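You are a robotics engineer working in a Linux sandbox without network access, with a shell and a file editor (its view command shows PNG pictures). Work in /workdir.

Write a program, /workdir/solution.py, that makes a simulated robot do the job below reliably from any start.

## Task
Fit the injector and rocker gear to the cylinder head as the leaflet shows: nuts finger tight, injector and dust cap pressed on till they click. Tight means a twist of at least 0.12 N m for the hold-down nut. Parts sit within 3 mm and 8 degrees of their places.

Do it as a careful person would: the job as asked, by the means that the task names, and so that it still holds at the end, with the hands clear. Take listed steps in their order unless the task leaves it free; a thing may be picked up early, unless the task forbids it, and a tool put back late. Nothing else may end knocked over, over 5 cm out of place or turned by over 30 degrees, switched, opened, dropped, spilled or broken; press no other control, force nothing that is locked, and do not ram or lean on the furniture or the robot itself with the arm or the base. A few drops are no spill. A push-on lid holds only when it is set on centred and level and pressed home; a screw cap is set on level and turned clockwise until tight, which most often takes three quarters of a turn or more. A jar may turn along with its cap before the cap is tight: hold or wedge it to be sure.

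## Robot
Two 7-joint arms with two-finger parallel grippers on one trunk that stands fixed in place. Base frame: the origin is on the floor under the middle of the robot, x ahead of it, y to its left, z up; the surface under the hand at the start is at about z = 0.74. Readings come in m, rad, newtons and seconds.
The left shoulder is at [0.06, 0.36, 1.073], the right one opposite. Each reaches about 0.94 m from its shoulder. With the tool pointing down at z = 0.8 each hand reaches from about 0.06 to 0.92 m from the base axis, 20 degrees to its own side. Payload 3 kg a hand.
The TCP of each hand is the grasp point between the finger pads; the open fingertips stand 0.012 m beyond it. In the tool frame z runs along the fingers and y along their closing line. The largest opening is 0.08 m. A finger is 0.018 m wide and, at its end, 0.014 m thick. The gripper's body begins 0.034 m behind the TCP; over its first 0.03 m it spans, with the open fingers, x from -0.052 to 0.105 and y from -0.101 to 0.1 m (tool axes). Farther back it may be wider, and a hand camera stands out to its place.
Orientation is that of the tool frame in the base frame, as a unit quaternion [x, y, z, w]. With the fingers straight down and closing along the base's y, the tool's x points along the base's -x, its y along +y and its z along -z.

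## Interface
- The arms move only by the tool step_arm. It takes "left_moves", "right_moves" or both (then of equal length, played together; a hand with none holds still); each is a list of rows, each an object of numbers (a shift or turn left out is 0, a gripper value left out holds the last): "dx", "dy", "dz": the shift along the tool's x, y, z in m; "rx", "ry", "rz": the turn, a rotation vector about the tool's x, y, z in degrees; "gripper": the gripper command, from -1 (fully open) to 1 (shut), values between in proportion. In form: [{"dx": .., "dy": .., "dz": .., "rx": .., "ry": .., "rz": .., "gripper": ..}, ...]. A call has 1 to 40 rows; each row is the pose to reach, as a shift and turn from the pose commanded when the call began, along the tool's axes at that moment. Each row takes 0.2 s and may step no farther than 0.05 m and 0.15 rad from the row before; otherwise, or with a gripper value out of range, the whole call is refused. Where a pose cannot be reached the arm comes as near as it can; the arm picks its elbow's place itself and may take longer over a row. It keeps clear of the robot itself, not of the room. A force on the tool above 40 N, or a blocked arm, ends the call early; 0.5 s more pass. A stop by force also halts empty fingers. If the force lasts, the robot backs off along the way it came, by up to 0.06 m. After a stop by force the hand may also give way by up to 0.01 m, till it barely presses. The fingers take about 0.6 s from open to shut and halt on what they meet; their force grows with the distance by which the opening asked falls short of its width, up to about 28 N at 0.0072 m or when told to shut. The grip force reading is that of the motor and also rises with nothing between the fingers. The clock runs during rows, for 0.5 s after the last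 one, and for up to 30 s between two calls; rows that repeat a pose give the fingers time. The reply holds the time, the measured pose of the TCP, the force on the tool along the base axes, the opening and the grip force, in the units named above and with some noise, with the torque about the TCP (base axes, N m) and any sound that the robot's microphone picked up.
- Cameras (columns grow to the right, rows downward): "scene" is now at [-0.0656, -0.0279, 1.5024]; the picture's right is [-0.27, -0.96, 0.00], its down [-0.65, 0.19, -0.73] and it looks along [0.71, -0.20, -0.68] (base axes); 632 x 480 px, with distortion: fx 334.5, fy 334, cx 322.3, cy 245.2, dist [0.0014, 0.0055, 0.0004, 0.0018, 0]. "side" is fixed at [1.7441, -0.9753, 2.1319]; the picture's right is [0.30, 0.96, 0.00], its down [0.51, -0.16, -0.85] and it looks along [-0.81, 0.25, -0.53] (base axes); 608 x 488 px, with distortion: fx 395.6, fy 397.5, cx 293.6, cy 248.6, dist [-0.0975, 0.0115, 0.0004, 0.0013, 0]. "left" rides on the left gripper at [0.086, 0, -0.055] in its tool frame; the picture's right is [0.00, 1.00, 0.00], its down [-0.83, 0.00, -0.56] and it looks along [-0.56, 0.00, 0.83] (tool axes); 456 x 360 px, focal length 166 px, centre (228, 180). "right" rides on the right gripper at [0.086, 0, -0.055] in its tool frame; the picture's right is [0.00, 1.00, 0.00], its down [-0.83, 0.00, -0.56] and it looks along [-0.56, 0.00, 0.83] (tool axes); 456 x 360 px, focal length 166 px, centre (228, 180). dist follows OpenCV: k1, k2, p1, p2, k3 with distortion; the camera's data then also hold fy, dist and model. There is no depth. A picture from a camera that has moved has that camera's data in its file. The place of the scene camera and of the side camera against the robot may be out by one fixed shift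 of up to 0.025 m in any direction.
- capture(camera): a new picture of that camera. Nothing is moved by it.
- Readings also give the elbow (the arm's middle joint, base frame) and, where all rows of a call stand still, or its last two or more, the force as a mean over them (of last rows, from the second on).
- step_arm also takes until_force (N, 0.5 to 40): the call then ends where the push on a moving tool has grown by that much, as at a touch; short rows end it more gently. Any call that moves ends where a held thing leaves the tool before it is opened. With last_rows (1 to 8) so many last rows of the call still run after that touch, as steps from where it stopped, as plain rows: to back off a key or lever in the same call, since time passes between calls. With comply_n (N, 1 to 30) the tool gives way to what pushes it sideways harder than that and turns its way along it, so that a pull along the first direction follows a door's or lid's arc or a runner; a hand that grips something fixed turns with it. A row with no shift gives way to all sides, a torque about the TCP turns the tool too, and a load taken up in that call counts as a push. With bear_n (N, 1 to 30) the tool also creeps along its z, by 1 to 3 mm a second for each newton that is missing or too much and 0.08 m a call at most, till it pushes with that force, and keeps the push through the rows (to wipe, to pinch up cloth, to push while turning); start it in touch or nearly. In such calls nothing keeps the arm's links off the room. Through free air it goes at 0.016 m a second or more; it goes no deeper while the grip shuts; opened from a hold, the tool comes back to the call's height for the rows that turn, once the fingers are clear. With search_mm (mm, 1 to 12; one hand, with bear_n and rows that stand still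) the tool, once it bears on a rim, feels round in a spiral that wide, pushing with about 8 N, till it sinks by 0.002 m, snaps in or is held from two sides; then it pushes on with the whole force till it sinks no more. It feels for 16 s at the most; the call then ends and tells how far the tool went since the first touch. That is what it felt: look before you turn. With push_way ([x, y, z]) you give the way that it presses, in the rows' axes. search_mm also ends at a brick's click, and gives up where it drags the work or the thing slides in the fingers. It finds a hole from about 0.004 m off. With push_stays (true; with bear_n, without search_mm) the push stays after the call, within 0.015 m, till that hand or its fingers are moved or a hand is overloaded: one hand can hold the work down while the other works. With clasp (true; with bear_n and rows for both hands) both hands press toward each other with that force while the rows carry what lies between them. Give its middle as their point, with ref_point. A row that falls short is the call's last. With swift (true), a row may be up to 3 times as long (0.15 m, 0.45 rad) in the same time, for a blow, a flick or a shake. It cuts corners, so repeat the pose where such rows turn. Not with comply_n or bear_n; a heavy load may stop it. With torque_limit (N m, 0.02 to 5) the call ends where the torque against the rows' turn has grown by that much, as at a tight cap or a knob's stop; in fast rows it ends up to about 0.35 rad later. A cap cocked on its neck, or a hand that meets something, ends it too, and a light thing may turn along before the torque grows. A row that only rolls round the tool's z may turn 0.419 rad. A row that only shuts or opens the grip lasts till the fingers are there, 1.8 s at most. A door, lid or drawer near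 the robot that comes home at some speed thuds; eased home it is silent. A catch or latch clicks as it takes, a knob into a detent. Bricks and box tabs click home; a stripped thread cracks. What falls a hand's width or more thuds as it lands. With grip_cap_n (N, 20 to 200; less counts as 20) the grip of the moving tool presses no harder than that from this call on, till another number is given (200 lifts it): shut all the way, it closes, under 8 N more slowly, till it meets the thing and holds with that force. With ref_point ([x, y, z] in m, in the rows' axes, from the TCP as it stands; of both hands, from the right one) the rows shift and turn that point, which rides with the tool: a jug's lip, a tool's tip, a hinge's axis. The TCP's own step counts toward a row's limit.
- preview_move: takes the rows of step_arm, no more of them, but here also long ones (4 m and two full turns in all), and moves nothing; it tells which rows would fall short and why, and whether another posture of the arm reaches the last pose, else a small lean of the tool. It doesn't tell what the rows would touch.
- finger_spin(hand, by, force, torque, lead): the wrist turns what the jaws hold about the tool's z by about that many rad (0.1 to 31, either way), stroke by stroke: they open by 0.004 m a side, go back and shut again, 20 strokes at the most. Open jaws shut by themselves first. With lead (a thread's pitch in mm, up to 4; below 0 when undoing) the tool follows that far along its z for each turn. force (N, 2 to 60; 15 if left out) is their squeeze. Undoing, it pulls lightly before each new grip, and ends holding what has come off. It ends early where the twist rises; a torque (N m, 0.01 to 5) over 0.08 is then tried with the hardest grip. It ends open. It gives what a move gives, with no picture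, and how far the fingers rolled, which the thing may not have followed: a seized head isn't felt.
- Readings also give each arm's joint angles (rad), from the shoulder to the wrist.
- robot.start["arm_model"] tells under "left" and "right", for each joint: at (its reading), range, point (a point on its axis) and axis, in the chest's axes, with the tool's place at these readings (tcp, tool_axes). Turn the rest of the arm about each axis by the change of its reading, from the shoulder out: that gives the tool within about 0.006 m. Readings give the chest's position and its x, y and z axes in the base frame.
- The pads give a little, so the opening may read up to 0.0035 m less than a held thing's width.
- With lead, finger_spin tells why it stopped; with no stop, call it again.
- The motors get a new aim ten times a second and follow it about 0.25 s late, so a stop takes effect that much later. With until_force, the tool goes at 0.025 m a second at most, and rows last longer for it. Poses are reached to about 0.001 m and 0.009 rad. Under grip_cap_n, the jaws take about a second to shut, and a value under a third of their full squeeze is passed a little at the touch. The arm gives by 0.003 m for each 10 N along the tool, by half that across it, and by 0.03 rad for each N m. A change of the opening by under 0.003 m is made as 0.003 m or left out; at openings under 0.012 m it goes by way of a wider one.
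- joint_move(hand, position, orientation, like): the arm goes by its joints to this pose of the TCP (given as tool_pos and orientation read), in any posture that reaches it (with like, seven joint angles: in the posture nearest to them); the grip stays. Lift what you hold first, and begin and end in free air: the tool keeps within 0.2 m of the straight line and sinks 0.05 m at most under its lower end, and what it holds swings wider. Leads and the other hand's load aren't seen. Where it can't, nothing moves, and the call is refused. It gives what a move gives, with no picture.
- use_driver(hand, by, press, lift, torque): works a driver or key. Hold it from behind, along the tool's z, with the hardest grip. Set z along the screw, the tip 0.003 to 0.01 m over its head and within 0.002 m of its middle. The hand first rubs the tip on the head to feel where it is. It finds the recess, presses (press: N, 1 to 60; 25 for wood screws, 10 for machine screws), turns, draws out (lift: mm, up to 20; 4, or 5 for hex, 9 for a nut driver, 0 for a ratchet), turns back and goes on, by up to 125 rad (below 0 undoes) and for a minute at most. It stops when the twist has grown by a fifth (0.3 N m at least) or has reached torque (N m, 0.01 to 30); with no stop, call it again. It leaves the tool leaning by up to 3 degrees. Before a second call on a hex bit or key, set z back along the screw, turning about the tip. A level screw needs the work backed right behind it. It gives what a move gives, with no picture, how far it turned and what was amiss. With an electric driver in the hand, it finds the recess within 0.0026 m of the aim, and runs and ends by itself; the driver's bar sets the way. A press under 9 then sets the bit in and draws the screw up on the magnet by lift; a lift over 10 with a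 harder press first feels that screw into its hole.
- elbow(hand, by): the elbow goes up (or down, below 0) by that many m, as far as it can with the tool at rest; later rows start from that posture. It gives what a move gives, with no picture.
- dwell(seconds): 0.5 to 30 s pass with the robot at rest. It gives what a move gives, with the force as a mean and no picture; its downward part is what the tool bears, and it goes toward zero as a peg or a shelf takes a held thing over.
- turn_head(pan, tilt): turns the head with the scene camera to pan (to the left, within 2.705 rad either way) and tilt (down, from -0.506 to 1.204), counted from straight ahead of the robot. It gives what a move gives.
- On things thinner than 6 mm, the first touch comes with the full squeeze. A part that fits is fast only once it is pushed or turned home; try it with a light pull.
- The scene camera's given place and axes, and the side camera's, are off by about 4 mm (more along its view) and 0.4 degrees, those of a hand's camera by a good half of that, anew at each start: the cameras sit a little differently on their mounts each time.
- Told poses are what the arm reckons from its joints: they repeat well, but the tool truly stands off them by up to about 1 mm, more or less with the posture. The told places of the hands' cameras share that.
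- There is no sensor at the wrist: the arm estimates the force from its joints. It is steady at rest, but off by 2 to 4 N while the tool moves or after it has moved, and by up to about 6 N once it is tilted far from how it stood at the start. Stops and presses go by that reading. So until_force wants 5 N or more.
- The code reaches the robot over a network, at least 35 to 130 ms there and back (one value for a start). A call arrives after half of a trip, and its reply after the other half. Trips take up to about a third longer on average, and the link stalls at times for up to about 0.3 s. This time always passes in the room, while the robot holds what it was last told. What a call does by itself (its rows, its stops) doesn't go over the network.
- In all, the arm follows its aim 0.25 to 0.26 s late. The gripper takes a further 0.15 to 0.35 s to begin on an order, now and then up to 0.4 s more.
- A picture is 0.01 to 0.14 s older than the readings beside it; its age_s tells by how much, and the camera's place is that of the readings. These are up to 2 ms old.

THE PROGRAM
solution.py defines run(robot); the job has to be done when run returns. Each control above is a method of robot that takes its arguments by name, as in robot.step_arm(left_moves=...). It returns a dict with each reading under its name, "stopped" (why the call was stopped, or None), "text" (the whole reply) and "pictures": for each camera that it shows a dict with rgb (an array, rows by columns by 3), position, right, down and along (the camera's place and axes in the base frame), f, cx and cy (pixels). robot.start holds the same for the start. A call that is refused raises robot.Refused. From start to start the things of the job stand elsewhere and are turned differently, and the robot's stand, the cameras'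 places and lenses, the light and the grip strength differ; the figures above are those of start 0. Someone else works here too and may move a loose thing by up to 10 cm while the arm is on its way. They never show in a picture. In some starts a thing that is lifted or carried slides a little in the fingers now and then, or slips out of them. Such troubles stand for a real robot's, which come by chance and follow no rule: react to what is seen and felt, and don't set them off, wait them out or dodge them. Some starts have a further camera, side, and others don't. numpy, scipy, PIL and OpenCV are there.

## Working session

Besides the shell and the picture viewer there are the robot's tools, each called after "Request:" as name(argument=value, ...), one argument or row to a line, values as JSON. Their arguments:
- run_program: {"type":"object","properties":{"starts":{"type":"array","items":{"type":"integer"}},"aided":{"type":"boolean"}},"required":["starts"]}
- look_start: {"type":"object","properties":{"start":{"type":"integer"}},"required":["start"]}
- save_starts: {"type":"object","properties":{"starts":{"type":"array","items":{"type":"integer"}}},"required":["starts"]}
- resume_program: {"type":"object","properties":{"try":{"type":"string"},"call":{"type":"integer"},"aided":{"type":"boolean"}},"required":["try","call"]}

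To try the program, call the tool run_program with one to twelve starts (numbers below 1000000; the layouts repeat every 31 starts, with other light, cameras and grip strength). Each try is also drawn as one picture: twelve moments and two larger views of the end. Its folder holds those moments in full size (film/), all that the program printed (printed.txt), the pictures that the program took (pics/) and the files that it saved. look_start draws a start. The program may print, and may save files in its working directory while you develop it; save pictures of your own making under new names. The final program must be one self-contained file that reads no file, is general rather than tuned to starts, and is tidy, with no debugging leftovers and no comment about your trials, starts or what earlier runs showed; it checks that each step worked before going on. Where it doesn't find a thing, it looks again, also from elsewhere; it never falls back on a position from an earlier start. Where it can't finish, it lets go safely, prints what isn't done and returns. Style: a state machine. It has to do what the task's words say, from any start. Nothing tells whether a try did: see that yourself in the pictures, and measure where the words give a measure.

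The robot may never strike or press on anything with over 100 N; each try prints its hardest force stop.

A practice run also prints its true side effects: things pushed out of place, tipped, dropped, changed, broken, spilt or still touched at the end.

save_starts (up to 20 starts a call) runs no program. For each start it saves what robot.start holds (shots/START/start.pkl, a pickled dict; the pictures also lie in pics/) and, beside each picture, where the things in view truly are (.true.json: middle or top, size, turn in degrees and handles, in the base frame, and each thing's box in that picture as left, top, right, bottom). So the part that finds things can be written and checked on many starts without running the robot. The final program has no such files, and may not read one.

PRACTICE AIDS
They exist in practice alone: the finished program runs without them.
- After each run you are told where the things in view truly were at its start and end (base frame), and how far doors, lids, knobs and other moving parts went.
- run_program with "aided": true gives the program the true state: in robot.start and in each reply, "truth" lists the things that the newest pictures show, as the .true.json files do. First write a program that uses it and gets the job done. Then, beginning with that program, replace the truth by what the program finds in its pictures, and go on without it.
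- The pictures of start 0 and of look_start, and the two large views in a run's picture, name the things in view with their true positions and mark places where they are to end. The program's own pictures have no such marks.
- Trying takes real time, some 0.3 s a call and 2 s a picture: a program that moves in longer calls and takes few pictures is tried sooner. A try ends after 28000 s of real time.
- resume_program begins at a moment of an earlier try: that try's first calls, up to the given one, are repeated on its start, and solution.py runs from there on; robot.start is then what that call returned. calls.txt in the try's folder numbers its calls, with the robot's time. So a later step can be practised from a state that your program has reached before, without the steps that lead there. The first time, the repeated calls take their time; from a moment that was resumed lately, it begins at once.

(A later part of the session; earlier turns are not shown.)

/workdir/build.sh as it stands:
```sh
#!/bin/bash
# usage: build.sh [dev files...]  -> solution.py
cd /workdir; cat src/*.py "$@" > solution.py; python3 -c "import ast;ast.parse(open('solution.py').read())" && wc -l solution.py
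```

```bash
cd /workdir && sed -n 88,104p runs/032_start233/log.txt | cut -c1-260; echo ....; sed -n 114,120p runs/032_start233/log.txt | cut -c1-260; echo ....; sed -n 146,175p runs/032_start233/log.txt | cut -c1-220
```

```text
  recognise clamp v[141, 142] sup 0.37 moved [-0.1 -0.1  0. ][-4.5  7.4 -0.2] at [707.8  98.2 752.7] lean 8 err [-3.4 -0.1 -8.4] true tilt 19 yaw -173.0
  recognise clamp v[143, 144] sup 0.34 moved [-0.3  0.1 -0.6][-0.9 -0.4 -0.8] at [710.3  97.6 765.9] lean 90 err [-4.5 -0.6 -3.9] true tilt 19 yaw -173.0
  recognise nothing at [677.1 181.7 753.7]
  recognise nothing at [ 699.6 -310.8  765.4]
== choose [clamp] #501 t=1082 cpu=408 mb=226 pic 149
== inspect [clamp] #501 t=1082 cpu=409 mb=226 pic 149 plan left cost 1.4 pitch 0 x -35 depth 3.2 open 29 seat True lean 8
  follow d=4.6 clamp v[149, 150] sup 0.41 moved [2.6 0.4 0. ][-0.2  0.5  3.9] at [712.4  98.7 752.8] lean 8 err [-0.8  0.3 -8.4] true tilt 19 yaw -173.0
== pick [clamp] #508 t=1102 cpu=409 mb=226 pic 151
  #512 t=1107 step_a l n=6 {'until_force': 12} pos=[710.1 133.1 768.5] F=[1.2, 0.2, 0.7] w=29.0 g=0.0  
  #513 t=1108 step_a l n=1  pos=[710.  133.4 768.4] F=[0.9, -0.6, 1.3] w=16.8 g=45.1  
  see_held clamp v[151] sup 0.31 SLID change [ 1.   0.  -2.5][ 0.2  2.1 -0.2] err [-0.8 -0.7 -9.8] true tilt 18 yaw -173.0
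== align [clamp] #516 t=1110 cpu=410 mb=226 pic 152
  see_held clamp v[152] sup 0.29  change [ 0.7 -0.2  1. ][ 0.1 -1.6 -0. ] err [ 2.9 -0.1 -9.9] true tilt 19 yaw -90.0
  see_head head v[152] sup 0.66 moved [0.1 0.2 0.1][ 0.  0. -0.] at [640.   -9.1 740.2] lean 0 
  see_held clamp v[153] sup 0.32  change [-0.1  0.1  0.4][ 0.  -0.8  0. ] err [  1.9   0.2 -10.3] true tilt 17 yaw -90.0
  see_head head v[153] sup 0.66 moved [-0.1 -0.1  0.1][ 0.  -0.  -0.1] at [639.9  -9.5 740.2] lean 0 
== insert [clamp] #524 t=1120 cpu=410 mb=226 pic 154 held [-36.1   0.   16.9][   0.2 -179.9    0.9]
....
== recover [clamp] #532 t=1138 cpu=410 mb=226 pic 154
== align [clamp] #532 t=1138 cpu=410 mb=226 pic 154
  see_held clamp v[154] sup 0.32  change [ 0.2 -0.1 -0.1][0.  0.2 0. ] err [ 1.8  0.5 -9.7] true tilt 16 yaw -90.0
  see_head head v[154] sup 0.68 moved [ 0.3  0.2 -0.1][ 0. -0. -0.] at [640.3  -9.2 740. ] lean 0 
  see_held clamp v[155] sup 0.33  change [-0. -0. -0.][ 0.  -0.  -0.1] err [  2.4   0.7 -10. ] true tilt 16 yaw -90.0
  see_head head v[155] sup 0.69 moved [0.3 0.3 0.1][0. 0. 0.] at [640.1  -9.1 740.2] lean 0 
== insert [clamp] #541 t=1146 cpu=410 mb=226 pic 156 held [-36.3  -0.2  17. ][   0.4 -179.8    1. ]
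....
== recover [clamp] #565 t=1202 cpu=411 mb=226 pic 158
== put_back [clamp] #565 t=1202 cpu=411 mb=226 pic 158
  see_held clamp v[158] sup 0.29  change [0.4 0.2 0.6][ 0.  -0.6  0.2] err [-0.9 -2.4 -9.5] true tilt 17 yaw -172.0
  #569 t=1208 step_a l n=3 {'until_force': 9} pos=[710.2 135.5 770.1] F=[-0.2, -0.1, 0.2] w=16.8 g=44.8  
  #570 t=1210 step_a l n=1  pos=[710.1 135.6 770. ] F=[-0.1, 0.3, 0.9] w=24.8 g=0.0  
== find_again [clamp] #571 t=1211 cpu=411 mb=226 pic 159
  recognise nothing at [709.2 129.4 745.7]
== survey [clamp] #577 t=1218 cpu=418 mb=226 pic 161
== find_parts [clamp] #608 t=1267 cpu=420 mb=226 pic 171
  recognise clamp v[171, 172] sup 0.32 moved [ 0.2  0.1 -0.9][ 9.1 -1.3  0.2] at [704.9 162.6 742.7] lean 9 err [-37.2  30.  -22.2] true tilt 18 yaw -172.0
  recognise clamp v[173, 174] sup 0.30 moved [-1.1 -0.   2. ][-0.3  7.5 -2.4] at [706.6 163.8 745.3] lean 18 err [ 1.7  4.6 -7.5] true tilt 18 yaw -172.0
  recognise nothing at [727.1 184.2 753.7]
  recognise clamp v[177, 178] sup 0.29 moved [ 0.3 -0.4 -0.3][-3.4  6.9 -0.2] at [708.  168.2 746. ] lean 15 err [  1.2   6.7 -11.5] true tilt 18 yaw -172.0
  recognise clamp v[179, 180] sup 0.30 moved [ 1.8 -1.8 -3. ][-3.9 -0.2  0.4] at [703.1 160.4 744.6] lean 4 err [ -5.3  -1.8 -14.6] true tilt 18 yaw -172.0
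  recognise clamp v[181, 182] sup 0.33 moved [-0.3  0.7 -0.1][-2.8 -8.6 -0.5] at [714.4 101.  752.1] lean 10 err [-0.8 -0.6 -8.9] true tilt 18 yaw -172.0
== survey [clamp] #646 t=1380 cpu=489 mb=226 pic 183
== find_parts [clamp] #679 t=1438 cpu=491 mb=226 pic 193
  recognise nothing at [712.1 134.2 753.7]
  recognise clamp v[195, 196] sup 0.30 moved [-0.3  0.7  1.2][ 0.3  0.2 -0. ] at [710.4 101.3 750.5] lean 2 err [ -3.5  -0.  -11. ] true tilt 18 yaw -172.0
  recognise clamp v[197, 198] sup 0.45 moved [0.4 0.1 3.7][0.2 1.5 0.5] at [715.8 101.1 766.4] lean 12 err [-0.3 -0.  -1.2] true tilt 18 yaw -172.0
  recognise clamp v[199, 200] sup 0.34 moved [-0.4 -0.3  2. ][ 1.   6.1 -1. ] at [722.1 102.2 761.9] lean 10 err [ 3.1  0.4 -4. ] true tilt 18 yaw -172.0
  recognise clamp v[201, 202] sup 0.31 moved [ 0.   0.1 -0.2][-3.8  7.3  0.2] at [702.  160.9 746.2] lean 8 err [ -6.5  -1.5 -13.7] true tilt 18 yaw -172.0
  recognise nothing at [727.1 184.2 753.7]
  recognise clamp v[205, 206] sup 0.28 moved [ 0.5 -1.9 -2. ][-5.6 -2.8  3.6] at [ 618.2 -214.5  767.9] lean 86 err [-112.5 -322.7   -3.6] true tilt 18 yaw -172.0
== choose [clamp] #723 t=1573 cpu=573 mb=226 pic 207
== inspect [clamp] #723 t=1573 cpu=574 mb=226 pic 207 plan left cost 1.0 pitch 0 x -35 depth 3.2 open 29 seat True lean 12
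  follow d=3.2 clamp v[207, 208] sup 0.62 moved [-0.1  0.5  1.5][-3.2  1.4 -0. ] at [715.7 101.7 769.5] lean 16 err [-0.4  0.4  0.3] true tilt 18 yaw -172.0
== pick [clamp] #729 t=1593 cpu=574 mb=226 pic 209
  #733 t=1598 step_a l n=8 {'until_force': 12} pos=[710.4 139.8 776.3] F=[0.8, 2.3, 0.2] w=28.3 g=0.1  
  #734 t=1599 step_a l n=1  pos=[710.5 139.9 776.3] F=[1.6, 2.3, 0.1] w=16.4 g=44.8  
```

```bash
cd /workdir && sed -n 238,284p runs/032_start235/log.txt | cut -c1-240; echo; sed -n 58,70p runs/032_start237/log.txt | cut -c1-240; sed -n 80,92p runs/032_start237/log.txt | cut -c1-240
```

```text
  EXC Setback('the pedestal does not lie as it did')
== find_again [pedestal] #579 t=1262 cpu=391 mb=249 pic 141
  #581 t=1268 step_a r n=1  pos=[ 633.  -590.4  860.8] F=[0.1, -0.6, -0.6] w=79.9 g=0.0  
  recognise pedestal v[141, 142] sup 0.52 moved [ 0.1  0.1 -0.5][-0.3  0.   0.2] at [ 590.6 -589.9  790.7] lean 90 err [ 0.4  0.5 -1.2] true tilt 90 yaw -65.0
  recognise pedestal v[143, 144] sup 0.50 moved [-0. -0. -1.][-0.4 -0.  -0.1] at [ 590.8 -590.   790.2] lean 90 err [ 0.5  0.4 -1.7] true tilt 90 yaw -65.0
== choose [pedestal] #592 t=1287 cpu=408 mb=249 pic 145
== inspect [pedestal] #592 t=1287 cpu=427 mb=249 pic 145 plan right cost 19.1 pitch 45 x 10 depth 3.2 open 45 seat False lean 45
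  follow d=7.4 pedestal v[145, 146] sup 0.59 moved [-0.4  0.1  0.1][ 0.1 -0.1  0.8] at [ 586.3 -584.2  791.5] lean 90 err [-3.2  6.7 -0.6] true tilt 90 yaw -65.0
  EXC Setback('the pedestal does not lie as it did')
== find_again [pedestal] #599 t=1322 cpu=427 mb=249 pic 147
  #601 t=1329 step_a r n=1  pos=[ 632.6 -589.9  860.2] F=[-1.6, -0.4, -0.9] w=79.9 g=0.1  
  recognise pedestal v[147, 148] sup 0.51 moved [ 1.2  0.4 -0.8][ 0.4 -0.3 -0.5] at [ 611.  -621.7  790.5] lean 90 err [-1.4  5.5 -1.5] true tilt 90 yaw -65.0
  recognise pedestal v[149, 150] sup 0.53 moved [ 1.7  1.  -0.6][ 0.1 -0.3 -0. ] at [ 610.3 -622.8  790.7] lean 90 err [-1.5  4.8 -1.3] true tilt 90 yaw -65.0
== choose [pedestal] #612 t=1348 cpu=445 mb=249 pic 151
== inspect [pedestal] #612 t=1348 cpu=462 mb=249 pic 151 plan right cost 20.1 pitch 66 x 20 depth 3.2 open 45 seat False lean 24
  follow d=1.3 pedestal v[151, 152] sup 0.38 moved [ 0.  -0.   0.1][0.4 0.  0. ] at [ 609.9 -623.9  791.3] lean 90 err [-1.6  3.8 -0.6] true tilt 90 yaw -65.0
== pick [pedestal] #618 t=1380 cpu=462 mb=249 pic 153
  #620 t=1383 step_a r n=11 {'until_force': 12} pos=[ 596.5 -599.8  819.8] F=[-0.2, -1.0, -0.4] w=45.1 g=0.0  
  #621 t=1384 step_a r n=1  pos=[ 596.4 -599.9  819.3] F=[-0.1, -0.5, -0.9] w=32.9 g=30.2  
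  see_held pedestal v[153] sup 0.27  change [ 1.  -0.1 -1.7][ 0.2 -1.7  0.1] err [ 0.  -0.9 31.3] true tilt 91 yaw 124.0
== set_down [pedestal] #624 t=1387 cpu=462 mb=249 pic 154
  #625 t=1392 step_a r n=20  pos=[ 615.7 -585.2  837.9] F=[-2.3, -0.5, 5.3] w=36.3 g=30.4  stopped in row 20 (right hand): the force on the tool passed its limit at 45 N (the readings are from after the stop); the commanded pose is now the 
  EXC Setback('the right arm did not get there (stopped in row 20 (right hand): the force on the tool passed its limit at 45 N (the readings are from after the stop); the commanded pose is now the measured one)')
== recover [pedestal] #625 t=1392 cpu=462 mb=249 pic 154
== set_down [pedestal] #625 t=1392 cpu=462 mb=249 pic 154
  #626 t=1394 step_a r n=5  pos=[ 617.2 -583.3  839.1] F=[-0.2, -0.7, 6.8] w=36.3 g=29.7  stopped in row 5 (right hand): the force on the tool passed its limit at 53 N (the readings are from after the stop); the commanded pose is now the me
  EXC Setback('the right arm did not get there (stopped in row 5 (right hand): the force on the tool passed its limit at 53 N (the readings are from after the stop); the commanded pose is now the measured one)')
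== recover [pedestal] #626 t=1394 cpu=463 mb=249 pic 154
== set_down [pedestal] #626 t=1394 cpu=463 mb=249 pic 154
  #627 t=1395 step_a r n=3  pos=[ 613.4 -581.1  839. ] F=[-2.1, -0.6, 7.4] w=36.3 g=30.4  stopped in row 3 (right hand): the force on the tool passed its limit at 40 N (the readings are from after the stop); the commanded pose is now the me
  EXC Setback('the right arm did not get there (stopped in row 3 (right hand): the force on the tool passed its limit at 40 N (the readings are from after the stop); the commanded pose is now the measured one)')
== recover [pedestal] #627 t=1395 cpu=463 mb=249 pic 154
== put_back [pedestal] #627 t=1395 cpu=463 mb=249 pic 154
  see_held pedestal v[154] sup 0.15  change [-0.  -0.1  0.3][ 0.1 -0.3  0. ] err [ 6.   0.9 15.8] true tilt 88 yaw -137.0
  #634 t=1404 step_a r n=4 {'until_force': 9} pos=[ 597.3 -599.4  838.3] F=[-1.2, 1.1, 4.4] w=32.9 g=30.1  stopped in row 2 (right hand): the force on the tool passed its limit at 47 N (the readings are from after the stop); the commanded p
  #635 t=1406 step_a r n=4 {'until_force': 9} pos=[ 596.7 -599.5  838.3] F=[-1.2, -0.2, -0.8] w=32.9 g=29.8  stopped in row 3 (right hand): touch
  #636 t=1407 step_a r n=1  pos=[ 597.9 -599.8  838. ] F=[-1.2, -0.4, -1.2] w=41.1 g=0.1  
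== find_again [pedestal] #637 t=1408 cpu=463 mb=249 pic 155
  recognise pedestal v[155, 156] sup 0.47 moved [-0.1  0.  -0.4][-0.3 -0.1  0.6] at [ 590.  -583.3  790.8] lean 90 err [ 0.3 -0.1 -1.1] true tilt 90 yaw 119.0
  recognise pedestal v[157, 158] sup 0.52 moved [-0.  -0.  -0.8][-0.3 -0.  -0. ] at [ 590.1 -583.2  790.4] lean 90 err [ 0.4 -0.  -1.5] true tilt 90 yaw 119.0
== choose [pedestal] #649 t=1431 cpu=479 mb=249 pic 159
== inspect [pedestal] #649 t=1431 cpu=494 mb=249 pic 159 plan right cost 19.5 pitch 45 x -10 depth 3.2 open 45 seat False lean 45
  follow d=7.2 pedestal v[159, 160] sup 0.62 moved [-1.2  0.8 -0.5][-0.7 -0.5  2.3] at [ 588.8 -576.1  790.5] lean 89 err [-1.7  6.7 -1.2] true tilt 90 yaw 119.0
  EXC Setback('the pedestal does not lie as it did')
== find_again [pedestal] #656 t=1462 cpu=494 mb=249 pic 161
  #658 t=1469 step_a r n=1  pos=[ 632.5 -584.   860.3] F=[-1.9, -1.4, 0.8] w=79.9 g=0.0  
  recognise pedestal v[161, 162] sup 0.49 moved [ 0.2  0.1 -0.7][-0.3  0.1 -0.2] at [ 590.1 -583.3  790.5] lean 90 err [ 0.3 -0.2 -1.4] true tilt 90 yaw 119.0

  follow d=0.9 clamp v[55, 56] sup 0.63 moved [-1.1  1.6  0.7][ 0.  -0.1  0. ] at [679.1 176.7 748.4] lean 0 err [ 0.1 -0.2 -0. ] true tilt 0 yaw -55.0
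== pick [clamp] #216 t=420 cpu=106 mb=226 pic 57
  #218 t=423 step_a r n=5 {'until_force': 12} pos=[650.1 156.  765.5] F=[-0.7, -0.4, 0.8] w=28.8 g=0.1  
  #219 t=424 step_a r n=1  pos=[650.2 155.9 765.7] F=[-0.3, 0.3, 1.0] w=16.8 g=26.0  
  see_held clamp v[57] sup 0.66  change [0.1 0.3 0. ][ 0.  -0.4 -0.1] err [ 0.3  0.7 -0.1] true tilt 0 yaw -55.0
== align [clamp] #222 t=426 cpu=106 mb=226 pic 58
  see_held clamp v[58] sup 0.44  change [-0.9 -0.4 -0.8][ 0.1  0.9 -0.4] err [-0.2 -0.5  1.2] true tilt 2 yaw -90.0
  see_head head v[58] sup 0.61 moved [-0.1  0.1  0.1][-0.   0.  -0.1] at [ 690.2 -159.9  740.5] lean 0 
  see_held clamp v[59] sup 0.54  change [-0.7  0.6 -0.9][-0.   1.1  0.6] err [-0.7  0.4  1. ] true tilt 1 yaw -90.0
  see_head head v[59] sup 0.59 moved [-0.1 -0.1  0.1][-0.  -0.  -0.1] at [ 690.3 -160.   740.4] lean 0 
  see_held clamp v[60] sup 0.55  change [ 0.1  0.3 -0.1][ 0.  -0.   0.3] err [-0.5  0.2  1.4] true tilt 0 yaw -90.0
  see_head head v[60] sup 0.59 moved [ 0.1 -0.2 -0. ][-0.  -0.  -0.1] at [ 690.5 -160.2  740.3] lean 0 
== insert [clamp] #234 t=439 cpu=107 mb=226 pic 61 held [-32.6   0.8  21.4][  -0.7 -174.1    0.4]
== recover [clamp] #242 t=459 cpu=107 mb=226 pic 61
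== align [clamp] #242 t=459 cpu=107 mb=226 pic 61
  see_held clamp v[61] sup 0.57 SLID change [ 1.  -0.2 -2.4][-0.1 -2.6 -0. ] err [0.4 0.1 1. ] true tilt 3 yaw -90.0
  see_head head v[61] sup 0.59 moved [-0.1 -0.   0.2][-0. -0. -0.] at [ 690.3 -160.   740.5] lean 0 
  see_held clamp v[62] sup 0.53  change [0.  0.1 0. ][-0.  -0.1  0.1] err [0.4 0.5 0.5] true tilt 0 yaw -90.0
  see_head head v[62] sup 0.61 moved [ 0.1 -0.1  0.2][-0.  -0.  -0.1] at [ 690.4 -160.   740.5] lean 0 
== insert [clamp] #249 t=465 cpu=107 mb=226 pic 63 held [-33.4   0.8  23.8][  -0.9 -176.8    0.2]
  #250 t=468 step_a r n=12 {'until_force': 9} pos=[ 654.9 -160.1  908.2] F=[-0.8, 1.0, -1.3] w=16.5 g=26.1 h=4.0 
== release [clamp] #250 t=468 cpu=107 mb=226 pic 63
  #251 t=469 step_a r n=1  pos=[ 655.  -160.   908.5] F=[-0.4, 0.0, 0.7] w=22.4 g=0.2  
== check [clamp] #252 t=470 cpu=107 mb=226 pic 63
  see_head head v[63] sup 0.56 moved [-0.1  0.   0. ][-0.  -0.  -0.1] at [ 690.2 -159.9  740.3] lean 0 
  check cert 0.91 right True off [-0.  -0.1  1.2][-0.1 -0.8 -0.3] clamp v[63] sup 0.58 moved [-0.  -0.1  1.2][-0.1 -0.8 -0.3] at [ 690.  -160.   883.5] lean 1 err [0.1 0.2 0.7] true tilt 0 yaw -90.0
```

```bash
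cd /workdir && ./build.sh dev/wrap.py && cat dev/wrap.py
```

```text
2259 solution.py


# ======================= dev wrapper (not part of the final program)
import resource, pickle, time, sys, os, traceback
np.set_printoptions(precision=1, suppress=True, linewidth=200)
LOG = open('log.txt', 'w'); ALL = open('all.txt', 'w'); NCALL = [0]; NPIC = [0]; JOB = [None]; TRUTH = []; STATE = ['']; FITS = []; LASTFITS = []
def log(*a):
    print(*a, file=LOG, flush=True); print(*a, file=ALL, flush=True)
def p6(f): return f"{np.round(f[:3,3]*1000,1)}{np.round(turn_of(f)/DEG,1)}"
_call = Link.call
def call(self, control, **kw):
    try: r = _call(self, control, **kw)
    except Setback as e:
        log('  REFUSED', control, e); raise
    NCALL[0] += 1
    if control == 'capture':
        d = dict(self.readings); d['cam'] = kw['camera']; d['tag'] = STATE[0]; d.pop('arm_model', None)
        d['pictures'] = {kw['camera']: r['pictures'][kw['camera']]}
        d['step'] = JOB[0].step.name if JOB[0].bench.steps else ''
        pickle.dump(d, open(f'snap_{NPIC[0]:03d}.pkl', 'wb')); NPIC[0] += 1
        TRUTH[:] = r.get('truth', [])
        return r
    lines = [l for l in r['text'].split('\n') if not l.startswith(('time', 'left', 'right', 'chest', 'head pan', 'truth', 'stops so far'))]
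    if control == 'dwell':
        if lines: log('  dwell', lines)
        return r
    if control == 'elbow':
        print(f"    #{NCALL[0]} elbow {kw['hand']} sw={JOB[0].arms[kw['hand']=='right'].swivel()/DEG:.0f}", file=ALL); return r
    h = kw.get('hand') or ('left' if 'left_moves' in kw else 'right')
    opt = {k: v for k, v in kw.items() if not k.endswith('_moves') and k not in ('hand', 'push_way', 'lead', 'force')}
    rows = kw.get(h + '_moves', []); last = rows[-1] if rows else {}
    txt = ' | '.join(lines).replace("the force on the tool changed by as much as was asked; the commanded pose now lies on the row's line, as far along as the tool got", 'touch')
    if opt or r['stopped'] or lines or len(rows) == 1 and 'gripper' in rows[0]:
        extra = f'h={JOB[0].height()*1000:.1f}' if JOB[0].held is not None and STATE[0] in ('insert', 'press', 'tighten', 'release') else ''
        log(f"  #{NCALL[0]} t={r['time']:.0f} {control[:6]} {h[0]} n={len(rows)} {opt or ''} pos={np.array(r[h+'_tool_pos'])*1000} F={r[h+'_wrist_force']} w={r[h+'_width']*1000:.1f} g={r[h+'_grasp_force']} {extra} {txt[:400]}")
    else:
        print(f"    #{NCALL[0]} t={r['time']:.1f} {h[0]} n={len(rows)} last={[round(last.get(k,0)*(1000 if k[0]=='d' else 1),1) for k in ('dx','dy','dz','rx','ry','rz','gripper')]} pos={np.array(r[h+'_tool_pos'])*1000} F={r[h+'_wrist_force']} w={r[h+'_width']*1000:.1f} q={r[h+'_joint angles']}", file=ALL, flush=True)
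    return r
Link.call = call
_look = Arm.look
def look(self):
    v = _look(self); v.number = NPIC[0] - 1; return v
Arm.look = look
TNAME = {'injector': 'new injector', 'clamp': 'injector clamp', 'nut': 'hold-down nut', 'bridge': 'valve bridge', 'pedestal': 'rocker pedestal', 'long rocker': 'long rocker arm', 'short rocker': 'short rocker arm', 'dust cap': 'dust cap'}
def vs_truth(kind, frame):
    c = carry(frame, kind.shape.middle); T = [t for t in TRUTH if t['name'] == TNAME[kind.name]]
    if not T: return ''
    t = min(T, key=lambda t: np.linalg.norm(c - t['centre']))
    return f"err {(c - t['centre'])*1000} true tilt {t['tilt']} yaw {t['yaw']}"
def report(tag, kind, fit):
    nums = [getattr(v, 'number', -1) for v in fit.views]
    log(f"  {tag} {kind.name if kind else 'head'} v{nums[:4]} sup {fit.support:.2f} moved {p6(fit.motion)} at {fit.frame[:3,3]*1000} lean {lean_of(fit.frame)/DEG:.0f} {vs_truth(kind, fit.frame) if kind else ''}")
    FITS.append((kind.name if kind else 'head', nums, fit.frame, [(v.tool.copy(), v.mount.copy()) for v in fit.views]))
_fit = Fit.__init__
def fit_init(self, shape, frame, views, *a, **k):
    _fit(self, shape, frame, views, *a, **k)
    caller = sys._getframe(1).f_code.co_name
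    if caller in ('see_held',): LASTFITS.append(self)
    if caller in ('see_head',): report(caller, next((s.kind for s in STEPS if s.kind.shape is shape), None), self)
Fit.__init__ = fit_init
_rec, _fol = Scene.recognise, Scene.follow
def rec(self, kinds, *a):
    kind, fit = _rec(self, kinds, *a)
    if kind: report('recognise', kind, fit)
    else: log('  recognise nothing at', self.point * 1000)
    return kind, fit
def fol(self, part):
    fit = _fol(self, part); report(f'follow d={gap(fit.frame, part.frame)*1000:.1f}', part.kind, fit); return fit
Scene.recognise, Scene.follow = rec, fol
_sh = Job.see_held
def sh(self, view):
    old = self.held; n = len(LASTFITS); LASTFITS.clear(); _sh(self, view); d = inverse(old) @ self.held
    if not LASTFITS: log('  see_held skipped'); return
    self.seen = min(LASTFITS, key=lambda f: np.abs(inverse(view.tool) @ f.frame - self.held).sum())
    log(f"  see_held {self.part.kind.name} v[{view.number}] sup {self.seen.support:.2f} {'SLID' if self.seen.spread[2] > 0.001 else ''} change {p6(d)} {vs_truth(self.part.kind, self.seen.frame)}")
    FITS.append((self.part.kind.name, [view.number], self.seen.frame, [(view.tool.copy(), view.mount.copy())]))
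Job.see_held = sh
_ss = Job.see_seated
def ss(self, views):
    fit = _ss(self, views); report(f'check cert {fit.certainty:.2f} right {self.sits_right(fit)} off {p6(inverse(fit.pivot) @ fit.frame)}', self.part.kind, fit); return fit
Job.see_seated = ss
def traced(name, f):
    def g(self, *a):
        STATE[0] = name; JOB[0] = self; pl = self.plan
        log(f"== {name} [{self.step.name if self.bench.steps else ''}] #{NCALL[0]} t={self.link.readings['time']:.0f} cpu={time.process_time():.0f} mb={resource.getrusage(0).ru_maxrss//1024} pic {NPIC[0]}" + (f" plan {pl.arm.name} cost {pl.cost:.1f} pitch {pl.grip.pitch/DEG:.0f} x {pl.grip.contact[0,3]*1000:.0f} depth {pl.grip.depth*1000} open {pl.opening*1000:.0f} seat {pl.to_seat} lean {lean_of(pl.pick@DOWN)/DEG:.0f}" if name == 'inspect' else '') + (f" held {p6(self.held)}" if name in ('insert',) else ''))
        try:
            r = f(self, *a)
            if name == 'calibrate': log('  clarity', [round(a.clarity, 2) for a in self.arms])
            return r
        except Exception as e:
            log('  EXC', repr(e) if isinstance(e, Setback) else traceback.format_exc()); raise
        finally:
            pickle.dump(FITS, open('fits.pkl', 'wb'))
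            pickle.dump(dict(head=[a.head for a in self.arms], mount=[a.mount for a in self.arms], off=[a.camera_offsets for a in self.arms],
                fixtures=[(k, self.bench.fixtures[s]) for k, s in dict(LEAFLET=LEAFLET, TUBE=TUBE, A=INJECTOR_BOARD, B=ROCKER_BOARD).items() if s in self.bench.fixtures],
                parts=[(p.kind.name, p.frame) for p in self.bench.parts], seated=[(s.name, f) for s, f in self.bench.seated]), open(f'state_{NCALL[0]:04d}.pkl', 'wb'))
    return g
for n in 'survey calibrate find_parts choose inspect pick set_down align insert press tighten release check recover finish give_up put_back push_out find_again'.split():
    if hasattr(Job, n): setattr(Job, n, traced(n, getattr(Job, n)))
```

Request:
run_program(
  starts=[301,302,303,304,305,306,307,308,309,310,311,312],
  aided=false,
)

```text
start 301: the program ran to its end; ended at 1754 s after 736 calls; force stops 0; side effects: none; picture: runs/033_start301/film.png
truly, at the start (base frame, m): injector clamp middle [0.602, 0.32, 0.754], turned -169.0 degrees; valve bridge middle [0.817, -0.157, 0.747], turned 92.0 degrees; long rocker arm middle [0.667, -0.25, 0.763], turned -90.0 degrees; valve bridge middle [0.482, -0.417, 0.747], turned 176.0 degrees; short rocker arm middle [0.449, -0.186, 0.755], turned -125.0 degrees; rocker pedestal middle [0.766, -0.39, 0.767], turned 38.0 degrees; new injector middle [0.693, 0.284, 0.831], turned -88.0 degrees; dust cap middle [0.502, 0.077, 0.748], turned -12.0 degrees; hold-down nut middle [0.493, 0.235, 0.747], turned 169.0 degrees; hold-down nut middle [0.81, -0.051, 0.747], turned 68.0 degrees; hold-down nut middle [0.66, 0.119, 0.75], turned -178.0 degrees; head kit board middle [0.645, -0.325, 0.749], turned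 -90.0 degrees; head kit board middle [0.645, 0.228, 0.788], turned -88.0 degrees
truly, at the end (base frame, m): injector clamp middle [0.609, -0.06, 0.888], turned -89.0 degrees; valve bridge middle [0.652, -0.094, 0.9], turned 90.0 degrees; long rocker arm middle [0.69, -0.026, 0.915], turned -90.0 degrees; valve bridge middle [0.627, -0.026, 0.9], turned 89.0 degrees; short rocker arm middle [0.702, -0.094, 0.915], turned -90.0 degrees; rocker pedestal middle [0.716, -0.06, 0.883], turned 90.0 degrees; new injector middle [0.64, -0.06, 0.859], turned -105.0 degrees; dust cap middle [0.64, -0.06, 0.934], turned -17.0 degrees; hold-down nut middle [0.574, -0.06, 0.9], turned 135.0 degrees; hold-down nut middle [0.716, -0.026, 0.93], turned 15.0 degrees; hold-down nut middle [0.716, -0.094, 0.93], turned 136.0 degrees

start 302: the program ran to its end; ended at 1654 s after 766 calls; force stops 0; side effects: none; picture: runs/033_start302/film.png
truly, at the start (base frame, m): injector clamp middle [0.595, 0.237, 0.746], turned -133.0 degrees; valve bridge middle [0.767, -0.449, 0.755], turned 135.0 degrees; long rocker arm middle [0.828, -0.27, 0.754], turned -47.0 degrees; valve bridge middle [0.837, -0.55, 0.751], turned -125.0 degrees; short rocker arm middle [0.499, -0.343, 0.755], turned -133.0 degrees; rocker pedestal middle [0.698, -0.584, 0.767], turned -68.0 degrees; new injector middle [0.69, 0.145, 0.831], turned -90.0 degrees; dust cap middle [0.532, 0.099, 0.749], turned 73.0 degrees; hold-down nut middle [0.701, 0.241, 0.747], turned 119.0 degrees; hold-down nut middle [0.444, -0.043, 0.747], turned 162.0 degrees; hold-down nut middle [0.731, 0.103, 0.754], turned -121.0 degrees; head kit board middle [0.64, 0.09, 0.788], turned -90.0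 degrees
truly, at the end (base frame, m): injector clamp middle [0.61, -0.16, 0.888], turned -91.0 degrees; valve bridge middle [0.627, -0.126, 0.9], turned 90.0 degrees; long rocker arm middle [0.689, -0.125, 0.915], turned -90.0 degrees; valve bridge middle [0.653, -0.194, 0.9], turned 90.0 degrees; short rocker arm middle [0.702, -0.194, 0.915], turned -90.0 degrees; rocker pedestal middle [0.716, -0.16, 0.883], turned -89.0 degrees; new injector middle [0.64, -0.16, 0.859], turned -120.0 degrees; dust cap middle [0.64, -0.16, 0.934], turned -64.0 degrees; hold-down nut middle [0.716, -0.126, 0.93], turned 74.0 degrees; hold-down nut middle [0.574, -0.16, 0.9], turned 76.0 degrees; hold-down nut middle [0.716, -0.194, 0.93], turned -165.0 degrees
Setback: the right arm did not get there (stopped in row 2 (right hand): the held thing left the tool; the commanded pose is now the measured one).

start 303: the program ran to its end; ended at 1395 s after 534 calls; force stops 0; side effects: none; picture: runs/033_start303/film.png
truly, at the start (base frame, m): injector clamp middle [0.665, 0.013, 0.754], turned -64.0 degrees; valve bridge middle [0.771, -0.339, 0.747], turned -22.0 degrees; long rocker arm middle [0.448, -0.274, 0.754], turned -65.0 degrees; valve bridge middle [0.422, -0.462, 0.747], turned -87.0 degrees; short rocker arm middle [0.453, -0.383, 0.755], turned -73.0 degrees; rocker pedestal middle [0.495, -0.574, 0.761], turned 104.0 degrees; new injector middle [0.619, 0.145, 0.831], turned -81.0 degrees; dust cap middle [0.494, 0.045, 0.755], turned 50.0 degrees; hold-down nut middle [0.491, -0.103, 0.747], turned 144.0 degrees; hold-down nut middle [0.491, -0.164, 0.747], turned -161.0 degrees; hold-down nut middle [0.57, 0.27, 0.747], turned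 -115.0 degrees; head kit board middle [0.645, -0.425, 0.749], turned -90.0 degrees; leaflet middle [0.868, 0.197, 0.873], turned -82.0 degrees; head kit board middle [0.578, 0.083, 0.788], turned -81.0 degrees
truly, at the end (base frame, m): injector clamp middle [0.609, -0.16, 0.888], turned -90.0 degrees; valve bridge middle [0.652, -0.194, 0.9], turned -90.0 degrees; long rocker arm middle [0.69, -0.126, 0.915], turned -90.0 degrees; valve bridge middle [0.627, -0.126, 0.9], turned -90.0 degrees; short rocker arm middle [0.701, -0.194, 0.915], turned -90.0 degrees; rocker pedestal middle [0.716, -0.16, 0.883], turned 90.0 degrees; new injector middle [0.64, -0.16, 0.859], turned -105.0 degrees; dust cap middle [0.64, -0.16, 0.934], turned 16.0 degrees; hold-down nut middle [0.716, -0.194, 0.93], turned -166.0 degrees; hold-down nut middle [0.716, -0.126, 0.93], turned -104.0 degrees; hold-down nut middle [0.574, -0.16, 0.9], turned -166.0 degrees

start 304: the program ran to its end; ended at 1352 s after 585 calls; force stops 0; side effects: none; picture: runs/033_start304/film.png
truly, at the start (base frame, m): injector clamp middle [0.641, 0.121, 0.754], turned 149.0 degrees; valve bridge middle [0.731, -0.284, 0.755], turned -100.0 degrees; long rocker arm middle [0.811, -0.386, 0.76], turned 77.0 degrees; valve bridge middle [0.547, -0.325, 0.747], turned -3.0 degrees; short rocker arm middle [0.865, -0.48, 0.755], turned 63.0 degrees; rocker pedestal middle [0.621, -0.484, 0.769], turned 15.0 degrees; new injector middle [0.74, 0.226, 0.831], turned -95.0 degrees; dust cap middle [0.723, 0.076, 0.755], turned 146.0 degrees; hold-down nut middle [0.491, 0.004, 0.747], turned 144.0 degrees; hold-down nut middle [0.442, -0.006, 0.747], turned 104.0 degrees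; hold-down nut middle [0.724, 0.268, 0.754], turned 121.0 degrees; head kit board middle [0.686, 0.175, 0.788], turned -95.0 degrees; leaflet middle [0.935, 0.229, 0.873], turned -94.0 degrees
truly, at the end (base frame, m): injector clamp middle [0.61, -0.11, 0.888], turned -90.0 degrees; valve bridge middle [0.648, -0.144, 0.905], turned -90.0 degrees; long rocker arm middle [0.69, -0.076, 0.915], turned -90.0 degrees; valve bridge middle [0.627, -0.076, 0.9], turned -91.0 degrees; short rocker arm middle [0.702, -0.144, 0.917], turned -90.0 degrees; rocker pedestal middle [0.716, -0.111, 0.883], turned 89.0 degrees; new injector middle [0.64, -0.11, 0.859], turned -135.0 degrees; dust cap middle [0.64, -0.11, 0.934], turned 114.0 degrees; hold-down nut middle [0.716, -0.076, 0.93], turned 10.0 degrees; hold-down nut middle [0.574, -0.11, 0.9], turned 13.0 degrees; hold-down nut middle [0.716, -0.144, 0.932], turned -22.0 degrees
Setback: the bridge does not lie as it did.

start 305: the program ran to its end; ended at 1639 s after 743 calls; force stops 0; side effects: none; picture: runs/033_start305/film.png
truly, at the start (base frame, m): injector clamp middle [0.759, 0.161, 0.746], turned 146.0 degrees; valve bridge middle [0.927, -0.211, 0.747], turned 83.0 degrees; long rocker arm middle [0.629, -0.304, 0.762], turned -36.0 degrees; valve bridge middle [0.548, -0.529, 0.747], turned 159.0 degrees; short rocker arm middle [0.411, -0.121, 0.755], turned -7.0 degrees; rocker pedestal middle [0.515, -0.422, 0.761], turned -64.0 degrees; new injector middle [0.647, 0.239, 0.831], turned -102.0 degrees; dust cap middle [0.784, 0.028, 0.748], turned -141.0 degrees; hold-down nut middle [0.694, 0.267, 0.754], turned 29.0 degrees; hold-down nut middle [0.494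, -0.134, 0.747], turned -115.0 degrees; hold-down nut middle [0.565, 0.308, 0.751], turned -48.0 degrees; head kit board middle [0.587, 0.195, 0.788], turned -102.0 degrees; head kit board middle [0.645, -0.325, 0.749], turned -90.0 degrees; leaflet middle [0.929, 0.216, 0.873], turned -90.0 degrees
truly, at the end (base frame, m): injector clamp middle [0.609, -0.06, 0.888], turned -90.0 degrees; valve bridge middle [0.653, -0.094, 0.9], turned -91.0 degrees; long rocker arm middle [0.69, -0.026, 0.915], turned -90.0 degrees; valve bridge middle [0.628, -0.026, 0.9], turned 90.0 degrees; short rocker arm middle [0.702, -0.093, 0.915], turned -90.0 degrees; rocker pedestal middle [0.716, -0.06, 0.883], turned -90.0 degrees; new injector middle [0.64, -0.06, 0.859], turned -120.0 degrees; dust cap middle [0.64, -0.06, 0.934], turned -162.0 degrees; hold-down nut middle [0.716, -0.094, 0.93], turned -106.0 degrees; hold-down nut middle [0.716, -0.026, 0.93], turned -106.0 degrees; hold-down nut middle [0.574, -0.06, 0.9], turned -107.0 degrees
Setback: the right arm did not get there (stopped in row 6 (right hand): the held thing left the tool; the commanded pose is now the measured one).

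start 306: the program ran to its end; ended at 1694 s after 716 calls; force stops 0; side effects: none; picture: runs/033_start306/film.png
truly, at the start (base frame, m): injector clamp middle [0.678, 0.226, 0.754], turned -147.0 degrees; valve bridge middle [0.551, -0.025, 0.747], turned -51.0 degrees; long rocker arm middle [0.435, -0.145, 0.754], turned -12.0 degrees; valve bridge middle [0.885, -0.184, 0.747], turned 114.0 degrees; short rocker arm middle [0.749, -0.323, 0.763], turned -118.0 degrees; rocker pedestal middle [0.626, -0.337, 0.769], turned 75.0 degrees; new injector middle [0.706, 0.367, 0.831], turned -76.0 degrees; dust cap middle [0.819, 0.405, 0.748], turned 82.0 degrees; hold-down nut middle [0.667, 0.321, 0.754], turned 92.0 degrees; hold-down nut middle [0.565, 0.053, 0.747], turned 13.0 degrees; hold-down nut middle [0.748, 0.211, 0.751], turned -35.0 degrees; head kit board middle [0.695, -0.225, 0.749], turned -90.0 degrees; head kit board middle [0.671, 0.302, 0.788], turned -76.0 degrees
truly, at the end (base frame, m): injector clamp middle [0.659, 0.04, 0.888], turned -90.0 degrees; valve bridge middle [0.678, 0.074, 0.9], turned -90.0 degrees; long rocker arm middle [0.74, 0.075, 0.915], turned -91.0 degrees; valve bridge middle [0.701, 0.006, 0.9], turned -90.0 degrees; short rocker arm middle [0.752, 0.006, 0.915], turned -90.0 degrees; rocker pedestal middle [0.766, 0.04, 0.883], turned 90.0 degrees; new injector middle [0.69, 0.04, 0.859], turned -105.0 degrees; dust cap middle [0.69, 0.04, 0.934], turned 41.0 degrees; hold-down nut middle [0.624, 0.04, 0.9], turned 10.0 degrees; hold-down nut middle [0.766, 0.074, 0.93], turned -106.0 degrees; hold-down nut middle [0.766, 0.006, 0.93], turned -52.0 degrees
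Setback: the fingers have too little room at the nut.

start 307: the program ran to its end; ended at 1397 s after 579 calls; force stops 0; side effects: none; picture: runs/033_start307/film.png
truly, at the start (base frame, m): injector clamp middle [0.523, 0.181, 0.746], turned -80.0 degrees; valve bridge middle [0.739, -0.532, 0.747], turned -124.0 degrees; long rocker arm middle [0.641, -0.275, 0.76], turned -147.0 degrees; valve bridge middle [0.81, -0.355, 0.755], turned 100.0 degrees; short rocker arm middle [0.555, -0.125, 0.755], turned -167.0 degrees; rocker pedestal middle [0.552, -0.473, 0.761], turned -31.0 degrees; new injector middle [0.756, 0.22, 0.831], turned -89.0 degrees; dust cap middle [0.605, 0.321, 0.748], turned 54.0 degrees; hold-down nut middle [0.718, 0.15, 0.754], turned 50.0 degrees; hold-down nut middle [0.544, 0.031, 0.747], turned -177.0 degrees; hold-down nut middle [0.62, 0.174, 0.754], turned -125.0 degrees; head kit board middle [0.707, 0.165, 0.788], turned -89.0 degrees
truly, at the end (base frame, m): injector clamp middle [0.659, -0.06, 0.888], turned -90.0 degrees; valve bridge middle [0.702, -0.094, 0.9], turned -90.0 degrees; long rocker arm middle [0.74, -0.025, 0.915], turned -90.0 degrees; valve bridge middle [0.677, -0.026, 0.9], turned 89.0 degrees; short rocker arm middle [0.752, -0.094, 0.915], turned -90.0 degrees; rocker pedestal middle [0.766, -0.061, 0.883], turned 90.0 degrees; new injector middle [0.69, -0.06, 0.859], turned -104.0 degrees; dust cap middle [0.69, -0.06, 0.934], turned 26.0 degrees; hold-down nut middle [0.766, -0.094, 0.93], turned -110.0 degrees; hold-down nut middle [0.766, -0.026, 0.93], turned -110.0 degrees; hold-down nut middle [0.624, -0.06, 0.9], turned -165.0 degrees

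start 308: the program ran to its end; ended at 2262 s after 966 calls; force stops 0; side effects: none; picture: runs/033_start308/film.png
truly, at the start (base frame, m): injector clamp middle [0.616, 0.294, 0.746], turned 112.0 degrees; valve bridge middle [0.778, -0.513, 0.753], turned -51.0 degrees; long rocker arm middle [0.457, -0.095, 0.754], turned 30.0 degrees; valve bridge middle [0.477, -0.276, 0.747], turned 166.0 degrees; short rocker arm middle [0.85, -0.462, 0.761], turned 71.0 degrees; rocker pedestal middle [0.889, -0.336, 0.767], turned -124.0 degrees; new injector middle [0.726, 0.181, 0.831], turned -95.0 degrees; dust cap middle [0.703, 0.106, 0.755], turned -87.0 degrees; hold-down nut middle [0.571, 0.057, 0.754], turned 147.0 degrees; hold-down nut middle [0.78, 0.202, 0.751], turned 129.0 degrees; hold-down nut middle [0.5, 0.244, 0.747], turned 149.0 degrees; head kit board middle [0.671, 0.13, 0.788], turned -95.0 degrees
truly, at the end (base frame, m): injector clamp middle [0.609, -0.111, 0.888], turned -90.0 degrees; valve bridge middle [0.652, -0.144, 0.9], turned -90.0 degrees; long rocker arm middle [0.69, -0.076, 0.915], turned -90.0 degrees; valve bridge middle [0.627, -0.076, 0.9], turned 90.0 degrees; short rocker arm middle [0.702, -0.144, 0.915], turned -90.0 degrees; rocker pedestal middle [0.716, -0.111, 0.883], turned -89.0 degrees; new injector middle [0.64, -0.11, 0.859], turned -120.0 degrees; dust cap middle [0.64, -0.11, 0.934], turned -101.0 degrees; hold-down nut middle [0.716, -0.076, 0.93], turned 132.0 degrees; hold-down nut middle [0.716, -0.144, 0.93], turned -46.0 degrees; hold-down nut middle [0.574, -0.11, 0.9], turned 134.0 degrees
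Setback: the right arm did not get there (stopped in row 4 (right hand): the held thing left the tool; the commanded pose is now the measured one).
Setback: the left arm did not get there (stopped in row 14 (left hand): the held thing left the tool; the commanded pose is now the measured one).
Setback: the right arm did not get there (stopped in row 15 (right hand): the held thing left the tool; the commanded pose is now the measured one).
Setback: the long rocker is not in the fingers.
Setback: the fingers have too little room at the nut.

start 309: the program ran to its end; ended at 1328 s after 555 calls; force stops 0; side effects: none; picture: runs/033_start309/film.png
truly, at the start (base frame, m): injector clamp middle [0.652, 0.057, 0.754], turned -173.0 degrees; valve bridge middle [0.728, -0.397, 0.755], turned -77.0 degrees; long rocker arm middle [0.439, -0.209, 0.754], turned -156.0 degrees; valve bridge middle [0.415, -0.331, 0.747], turned -121.0 degrees; short rocker arm middle [0.598, -0.392, 0.763], turned -95.0 degrees; rocker pedestal middle [0.675, -0.582, 0.761], turned -65.0 degrees; new injector middle [0.69, 0.195, 0.831], turned -90.0 degrees; dust cap middle [0.758, 0.101, 0.748], turned 169.0 degrees; hold-down nut middle [0.485, 0.122, 0.747], turned 135.0 degrees; hold-down nut middle [0.498, 0.167, 0.747], turned -18.0 degrees; hold-down nut middle [0.504, 0.008, 0.747], turned -27.0 degrees; head kit board middle [0.64, 0.14, 0.788], turned -90.0 degrees; leaflet middle [0.904, 0.219, 0.873], turned -95.0 degrees; head kit board middle [0.651, -0.365, 0.749], turned -89.0 degrees
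truly, at the end (base frame, m): injector clamp middle [0.609, -0.11, 0.888], turned -90.0 degrees; valve bridge middle [0.628, -0.077, 0.9], turned -90.0 degrees; long rocker arm middle [0.69, -0.075, 0.915], turned -91.0 degrees; valve bridge middle [0.652, -0.144, 0.9], turned -90.0 degrees; short rocker arm middle [0.701, -0.144, 0.915], turned -88.0 degrees; rocker pedestal middle [0.716, -0.11, 0.883], turned 89.0 degrees; new injector middle [0.64, -0.11, 0.859], turned -120.0 degrees; dust cap middle [0.64, -0.11, 0.934], turned 92.0 degrees; hold-down nut middle [0.716, -0.076, 0.93], turned 65.0 degrees; hold-down nut middle [0.716, -0.144, 0.93], turned -45.0 degrees; hold-down nut middle [0.574, -0.11, 0.9], turned -107.0 degrees
Setback: the right arm did not get there (stopped in row 5 (right hand): the held thing left the tool; the commanded pose is now the measured one).

start 310: the program ran to its end; ended at 1508 s after 646 calls; force stops 0; side effects: none; picture: runs/033_start310/film.png
truly, at the start (base frame, m): injector clamp middle [0.418, -0.025, 0.746], turned -102.0 degrees; valve bridge middle [0.897, -0.544, 0.747], turned 156.0 degrees; long rocker arm middle [0.658, -0.367, 0.76], turned 105.0 degrees; valve bridge middle [0.63, -0.525, 0.755], turned 73.0 degrees; short rocker arm middle [0.644, -0.455, 0.763], turned -88.0 degrees; rocker pedestal middle [0.382, -0.535, 0.761], turned 85.0 degrees; new injector middle [0.694, 0.081, 0.831], turned -90.0 degrees; dust cap middle [0.587, 0.07, 0.755], turned -174.0 degrees; hold-down nut middle [0.688, 0.199, 0.747], turned -164.0 degrees; hold-down nut middle [0.582, -0.07, 0.754], turned -115.0 degrees; hold-down nut middle [0.547, 0.192, 0.747], turned -171.0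 degrees; head kit board middle [0.643, 0.026, 0.788], turned -90.0 degrees; head kit board middle [0.611, -0.466, 0.749], turned -88.0 degrees
truly, at the end (base frame, m): injector clamp middle [0.609, -0.21, 0.888], turned -90.0 degrees; valve bridge middle [0.652, -0.244, 0.9], turned 90.0 degrees; long rocker arm middle [0.69, -0.177, 0.915], turned -90.0 degrees; valve bridge middle [0.627, -0.176, 0.9], turned 90.0 degrees; short rocker arm middle [0.702, -0.244, 0.915], turned -91.0 degrees; rocker pedestal middle [0.716, -0.21, 0.883], turned 90.0 degrees; new injector middle [0.64, -0.21, 0.859], turned -105.0 degrees; dust cap middle [0.64, -0.21, 0.934], turned -169.0 degrees; hold-down nut middle [0.716, -0.244, 0.93], turned 72.0 degrees; hold-down nut middle [0.716, -0.176, 0.93], turned 11.0 degrees; hold-down nut middle [0.574, -0.21, 0.9], turned 134.0 degrees

start 311: the program ran to its end; ended at 1500 s after 600 calls; force stops 1, the hardest at 40 N; side effects: none; picture: runs/033_start311/film.png
truly, at the start (base frame, m): injector clamp middle [0.475, 0.036, 0.746], turned 37.0 degrees; valve bridge middle [0.846, -0.343, 0.747], turned 95.0 degrees; long rocker arm middle [0.82, -0.226, 0.758], turned 130.0 degrees; valve bridge middle [0.821, -0.413, 0.751], turned 110.0 degrees; short rocker arm middle [0.489, -0.148, 0.755], turned 148.0 degrees; rocker pedestal middle [0.454, -0.316, 0.761], turned 75.0 degrees; new injector middle [0.74, 0.245, 0.831], turned -90.0 degrees; dust cap middle [0.627, 0.318, 0.748], turned -5.0 degrees; hold-down nut middle [0.604, 0.368, 0.747], turned 31.0 degrees; hold-down nut middle [0.622, 0.193, 0.754], turned 41.0 degrees; head kit board middle [0.695, -0.325, 0.749],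 turned -90.0 degrees; head kit board middle [0.69, 0.19, 0.788], turned -90.0 degrees
truly, at the end (base frame, m): injector clamp middle [0.659, -0.06, 0.888], turned -90.0 degrees; valve bridge middle [0.702, -0.094, 0.9], turned -90.0 degrees; long rocker arm middle [0.74, -0.026, 0.915], turned -90.0 degrees; valve bridge middle [0.677, -0.026, 0.9], turned 89.0 degrees; short rocker arm middle [0.752, -0.093, 0.915], turned -90.0 degrees; rocker pedestal middle [0.766, -0.059, 0.883], turned 90.0 degrees; new injector middle [0.69, -0.06, 0.859], turned -105.0 degrees; dust cap middle [0.69, -0.06, 0.934], turned -5.0 degrees; hold-down nut middle [0.766, -0.094, 0.93], turned 74.0 degrees; hold-down nut middle [0.624, -0.06, 0.9], turned 70.0 degrees; hold-down nut middle [0.766, -0.026, 0.93], turned 14.0 degrees

start 312: the program ran to its end; ended at 831 s after 404 calls; force stops 0; side effects: none; picture: runs/033_start312/film.png
truly, at the start (base frame, m): injector clamp middle [0.505, 0.044, 0.746], turned -69.0 degrees; valve bridge middle [0.905, -0.168, 0.747], turned -154.0 degrees; long rocker arm middle [0.486, -0.262, 0.754], turned -33.0 degrees; valve bridge middle [0.71, -0.428, 0.755], turned -112.0 degrees; short rocker arm middle [0.737, -0.279, 0.763], turned -109.0 degrees; rocker pedestal middle [0.633, -0.377, 0.769], turned -90.0 degrees; new injector middle [0.74, 0.245, 0.831], turned -90.0 degrees; dust cap middle [0.678, 0.352, 0.748], turned -44.0 degrees; hold-down nut middle [0.816, 0.188, 0.747], turned -163.0 degrees; hold-down nut middle [0.608, 0.165, 0.754], turned -38.0 degrees; hold-down nut middle [0.812, 0.096, 0.747], turned 42.0 degrees; head kit board middle [0.69, 0.19, 0.788], turned -90.0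 degrees; head kit board middle [0.695, -0.325, 0.749], turned -90.0 degrees
truly, at the end (base frame, m): injector clamp middle [0.505, 0.044, 0.746], turned -69.0 degrees; valve bridge middle [0.855, -0.208, 0.747], turned -128.0 degrees; long rocker arm middle [0.486, -0.262, 0.754], turned -33.0 degrees; valve bridge middle [0.71, -0.428, 0.755], turned -112.0 degrees; short rocker arm middle [0.737, -0.279, 0.763], turned -109.0 degrees; rocker pedestal middle [0.633, -0.377, 0.769], turned -90.0 degrees; new injector middle [0.851, -0.103, 0.754], turned 0.0 degrees; dust cap middle [0.678, 0.352, 0.748], turned -44.0 degrees; hold-down nut middle [0.816, 0.188, 0.747], turned -163.0 degrees; hold-down nut middle [0.608, 0.165, 0.754], turned -38.0 degrees; hold-down nut middle [0.812, 0.096, 0.747], turned 42.0 degrees
Setback: the right arm did not get there (stopped in row 3 (right hand): the held thing left the tool; the commanded pose is now the measured one).
Setback: no injector can be gripped where it lies.
Setback: no injector can be gripped where it lies.
Setback: no injector can be gripped where it lies.
Setback: no injector can be gripped where it lies.
Not done: injector, clamp, clamp nut, left bridge, right bridge, pedestal, long rocker, short rocker, left rocker nut, right rocker nut, dust cap
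```

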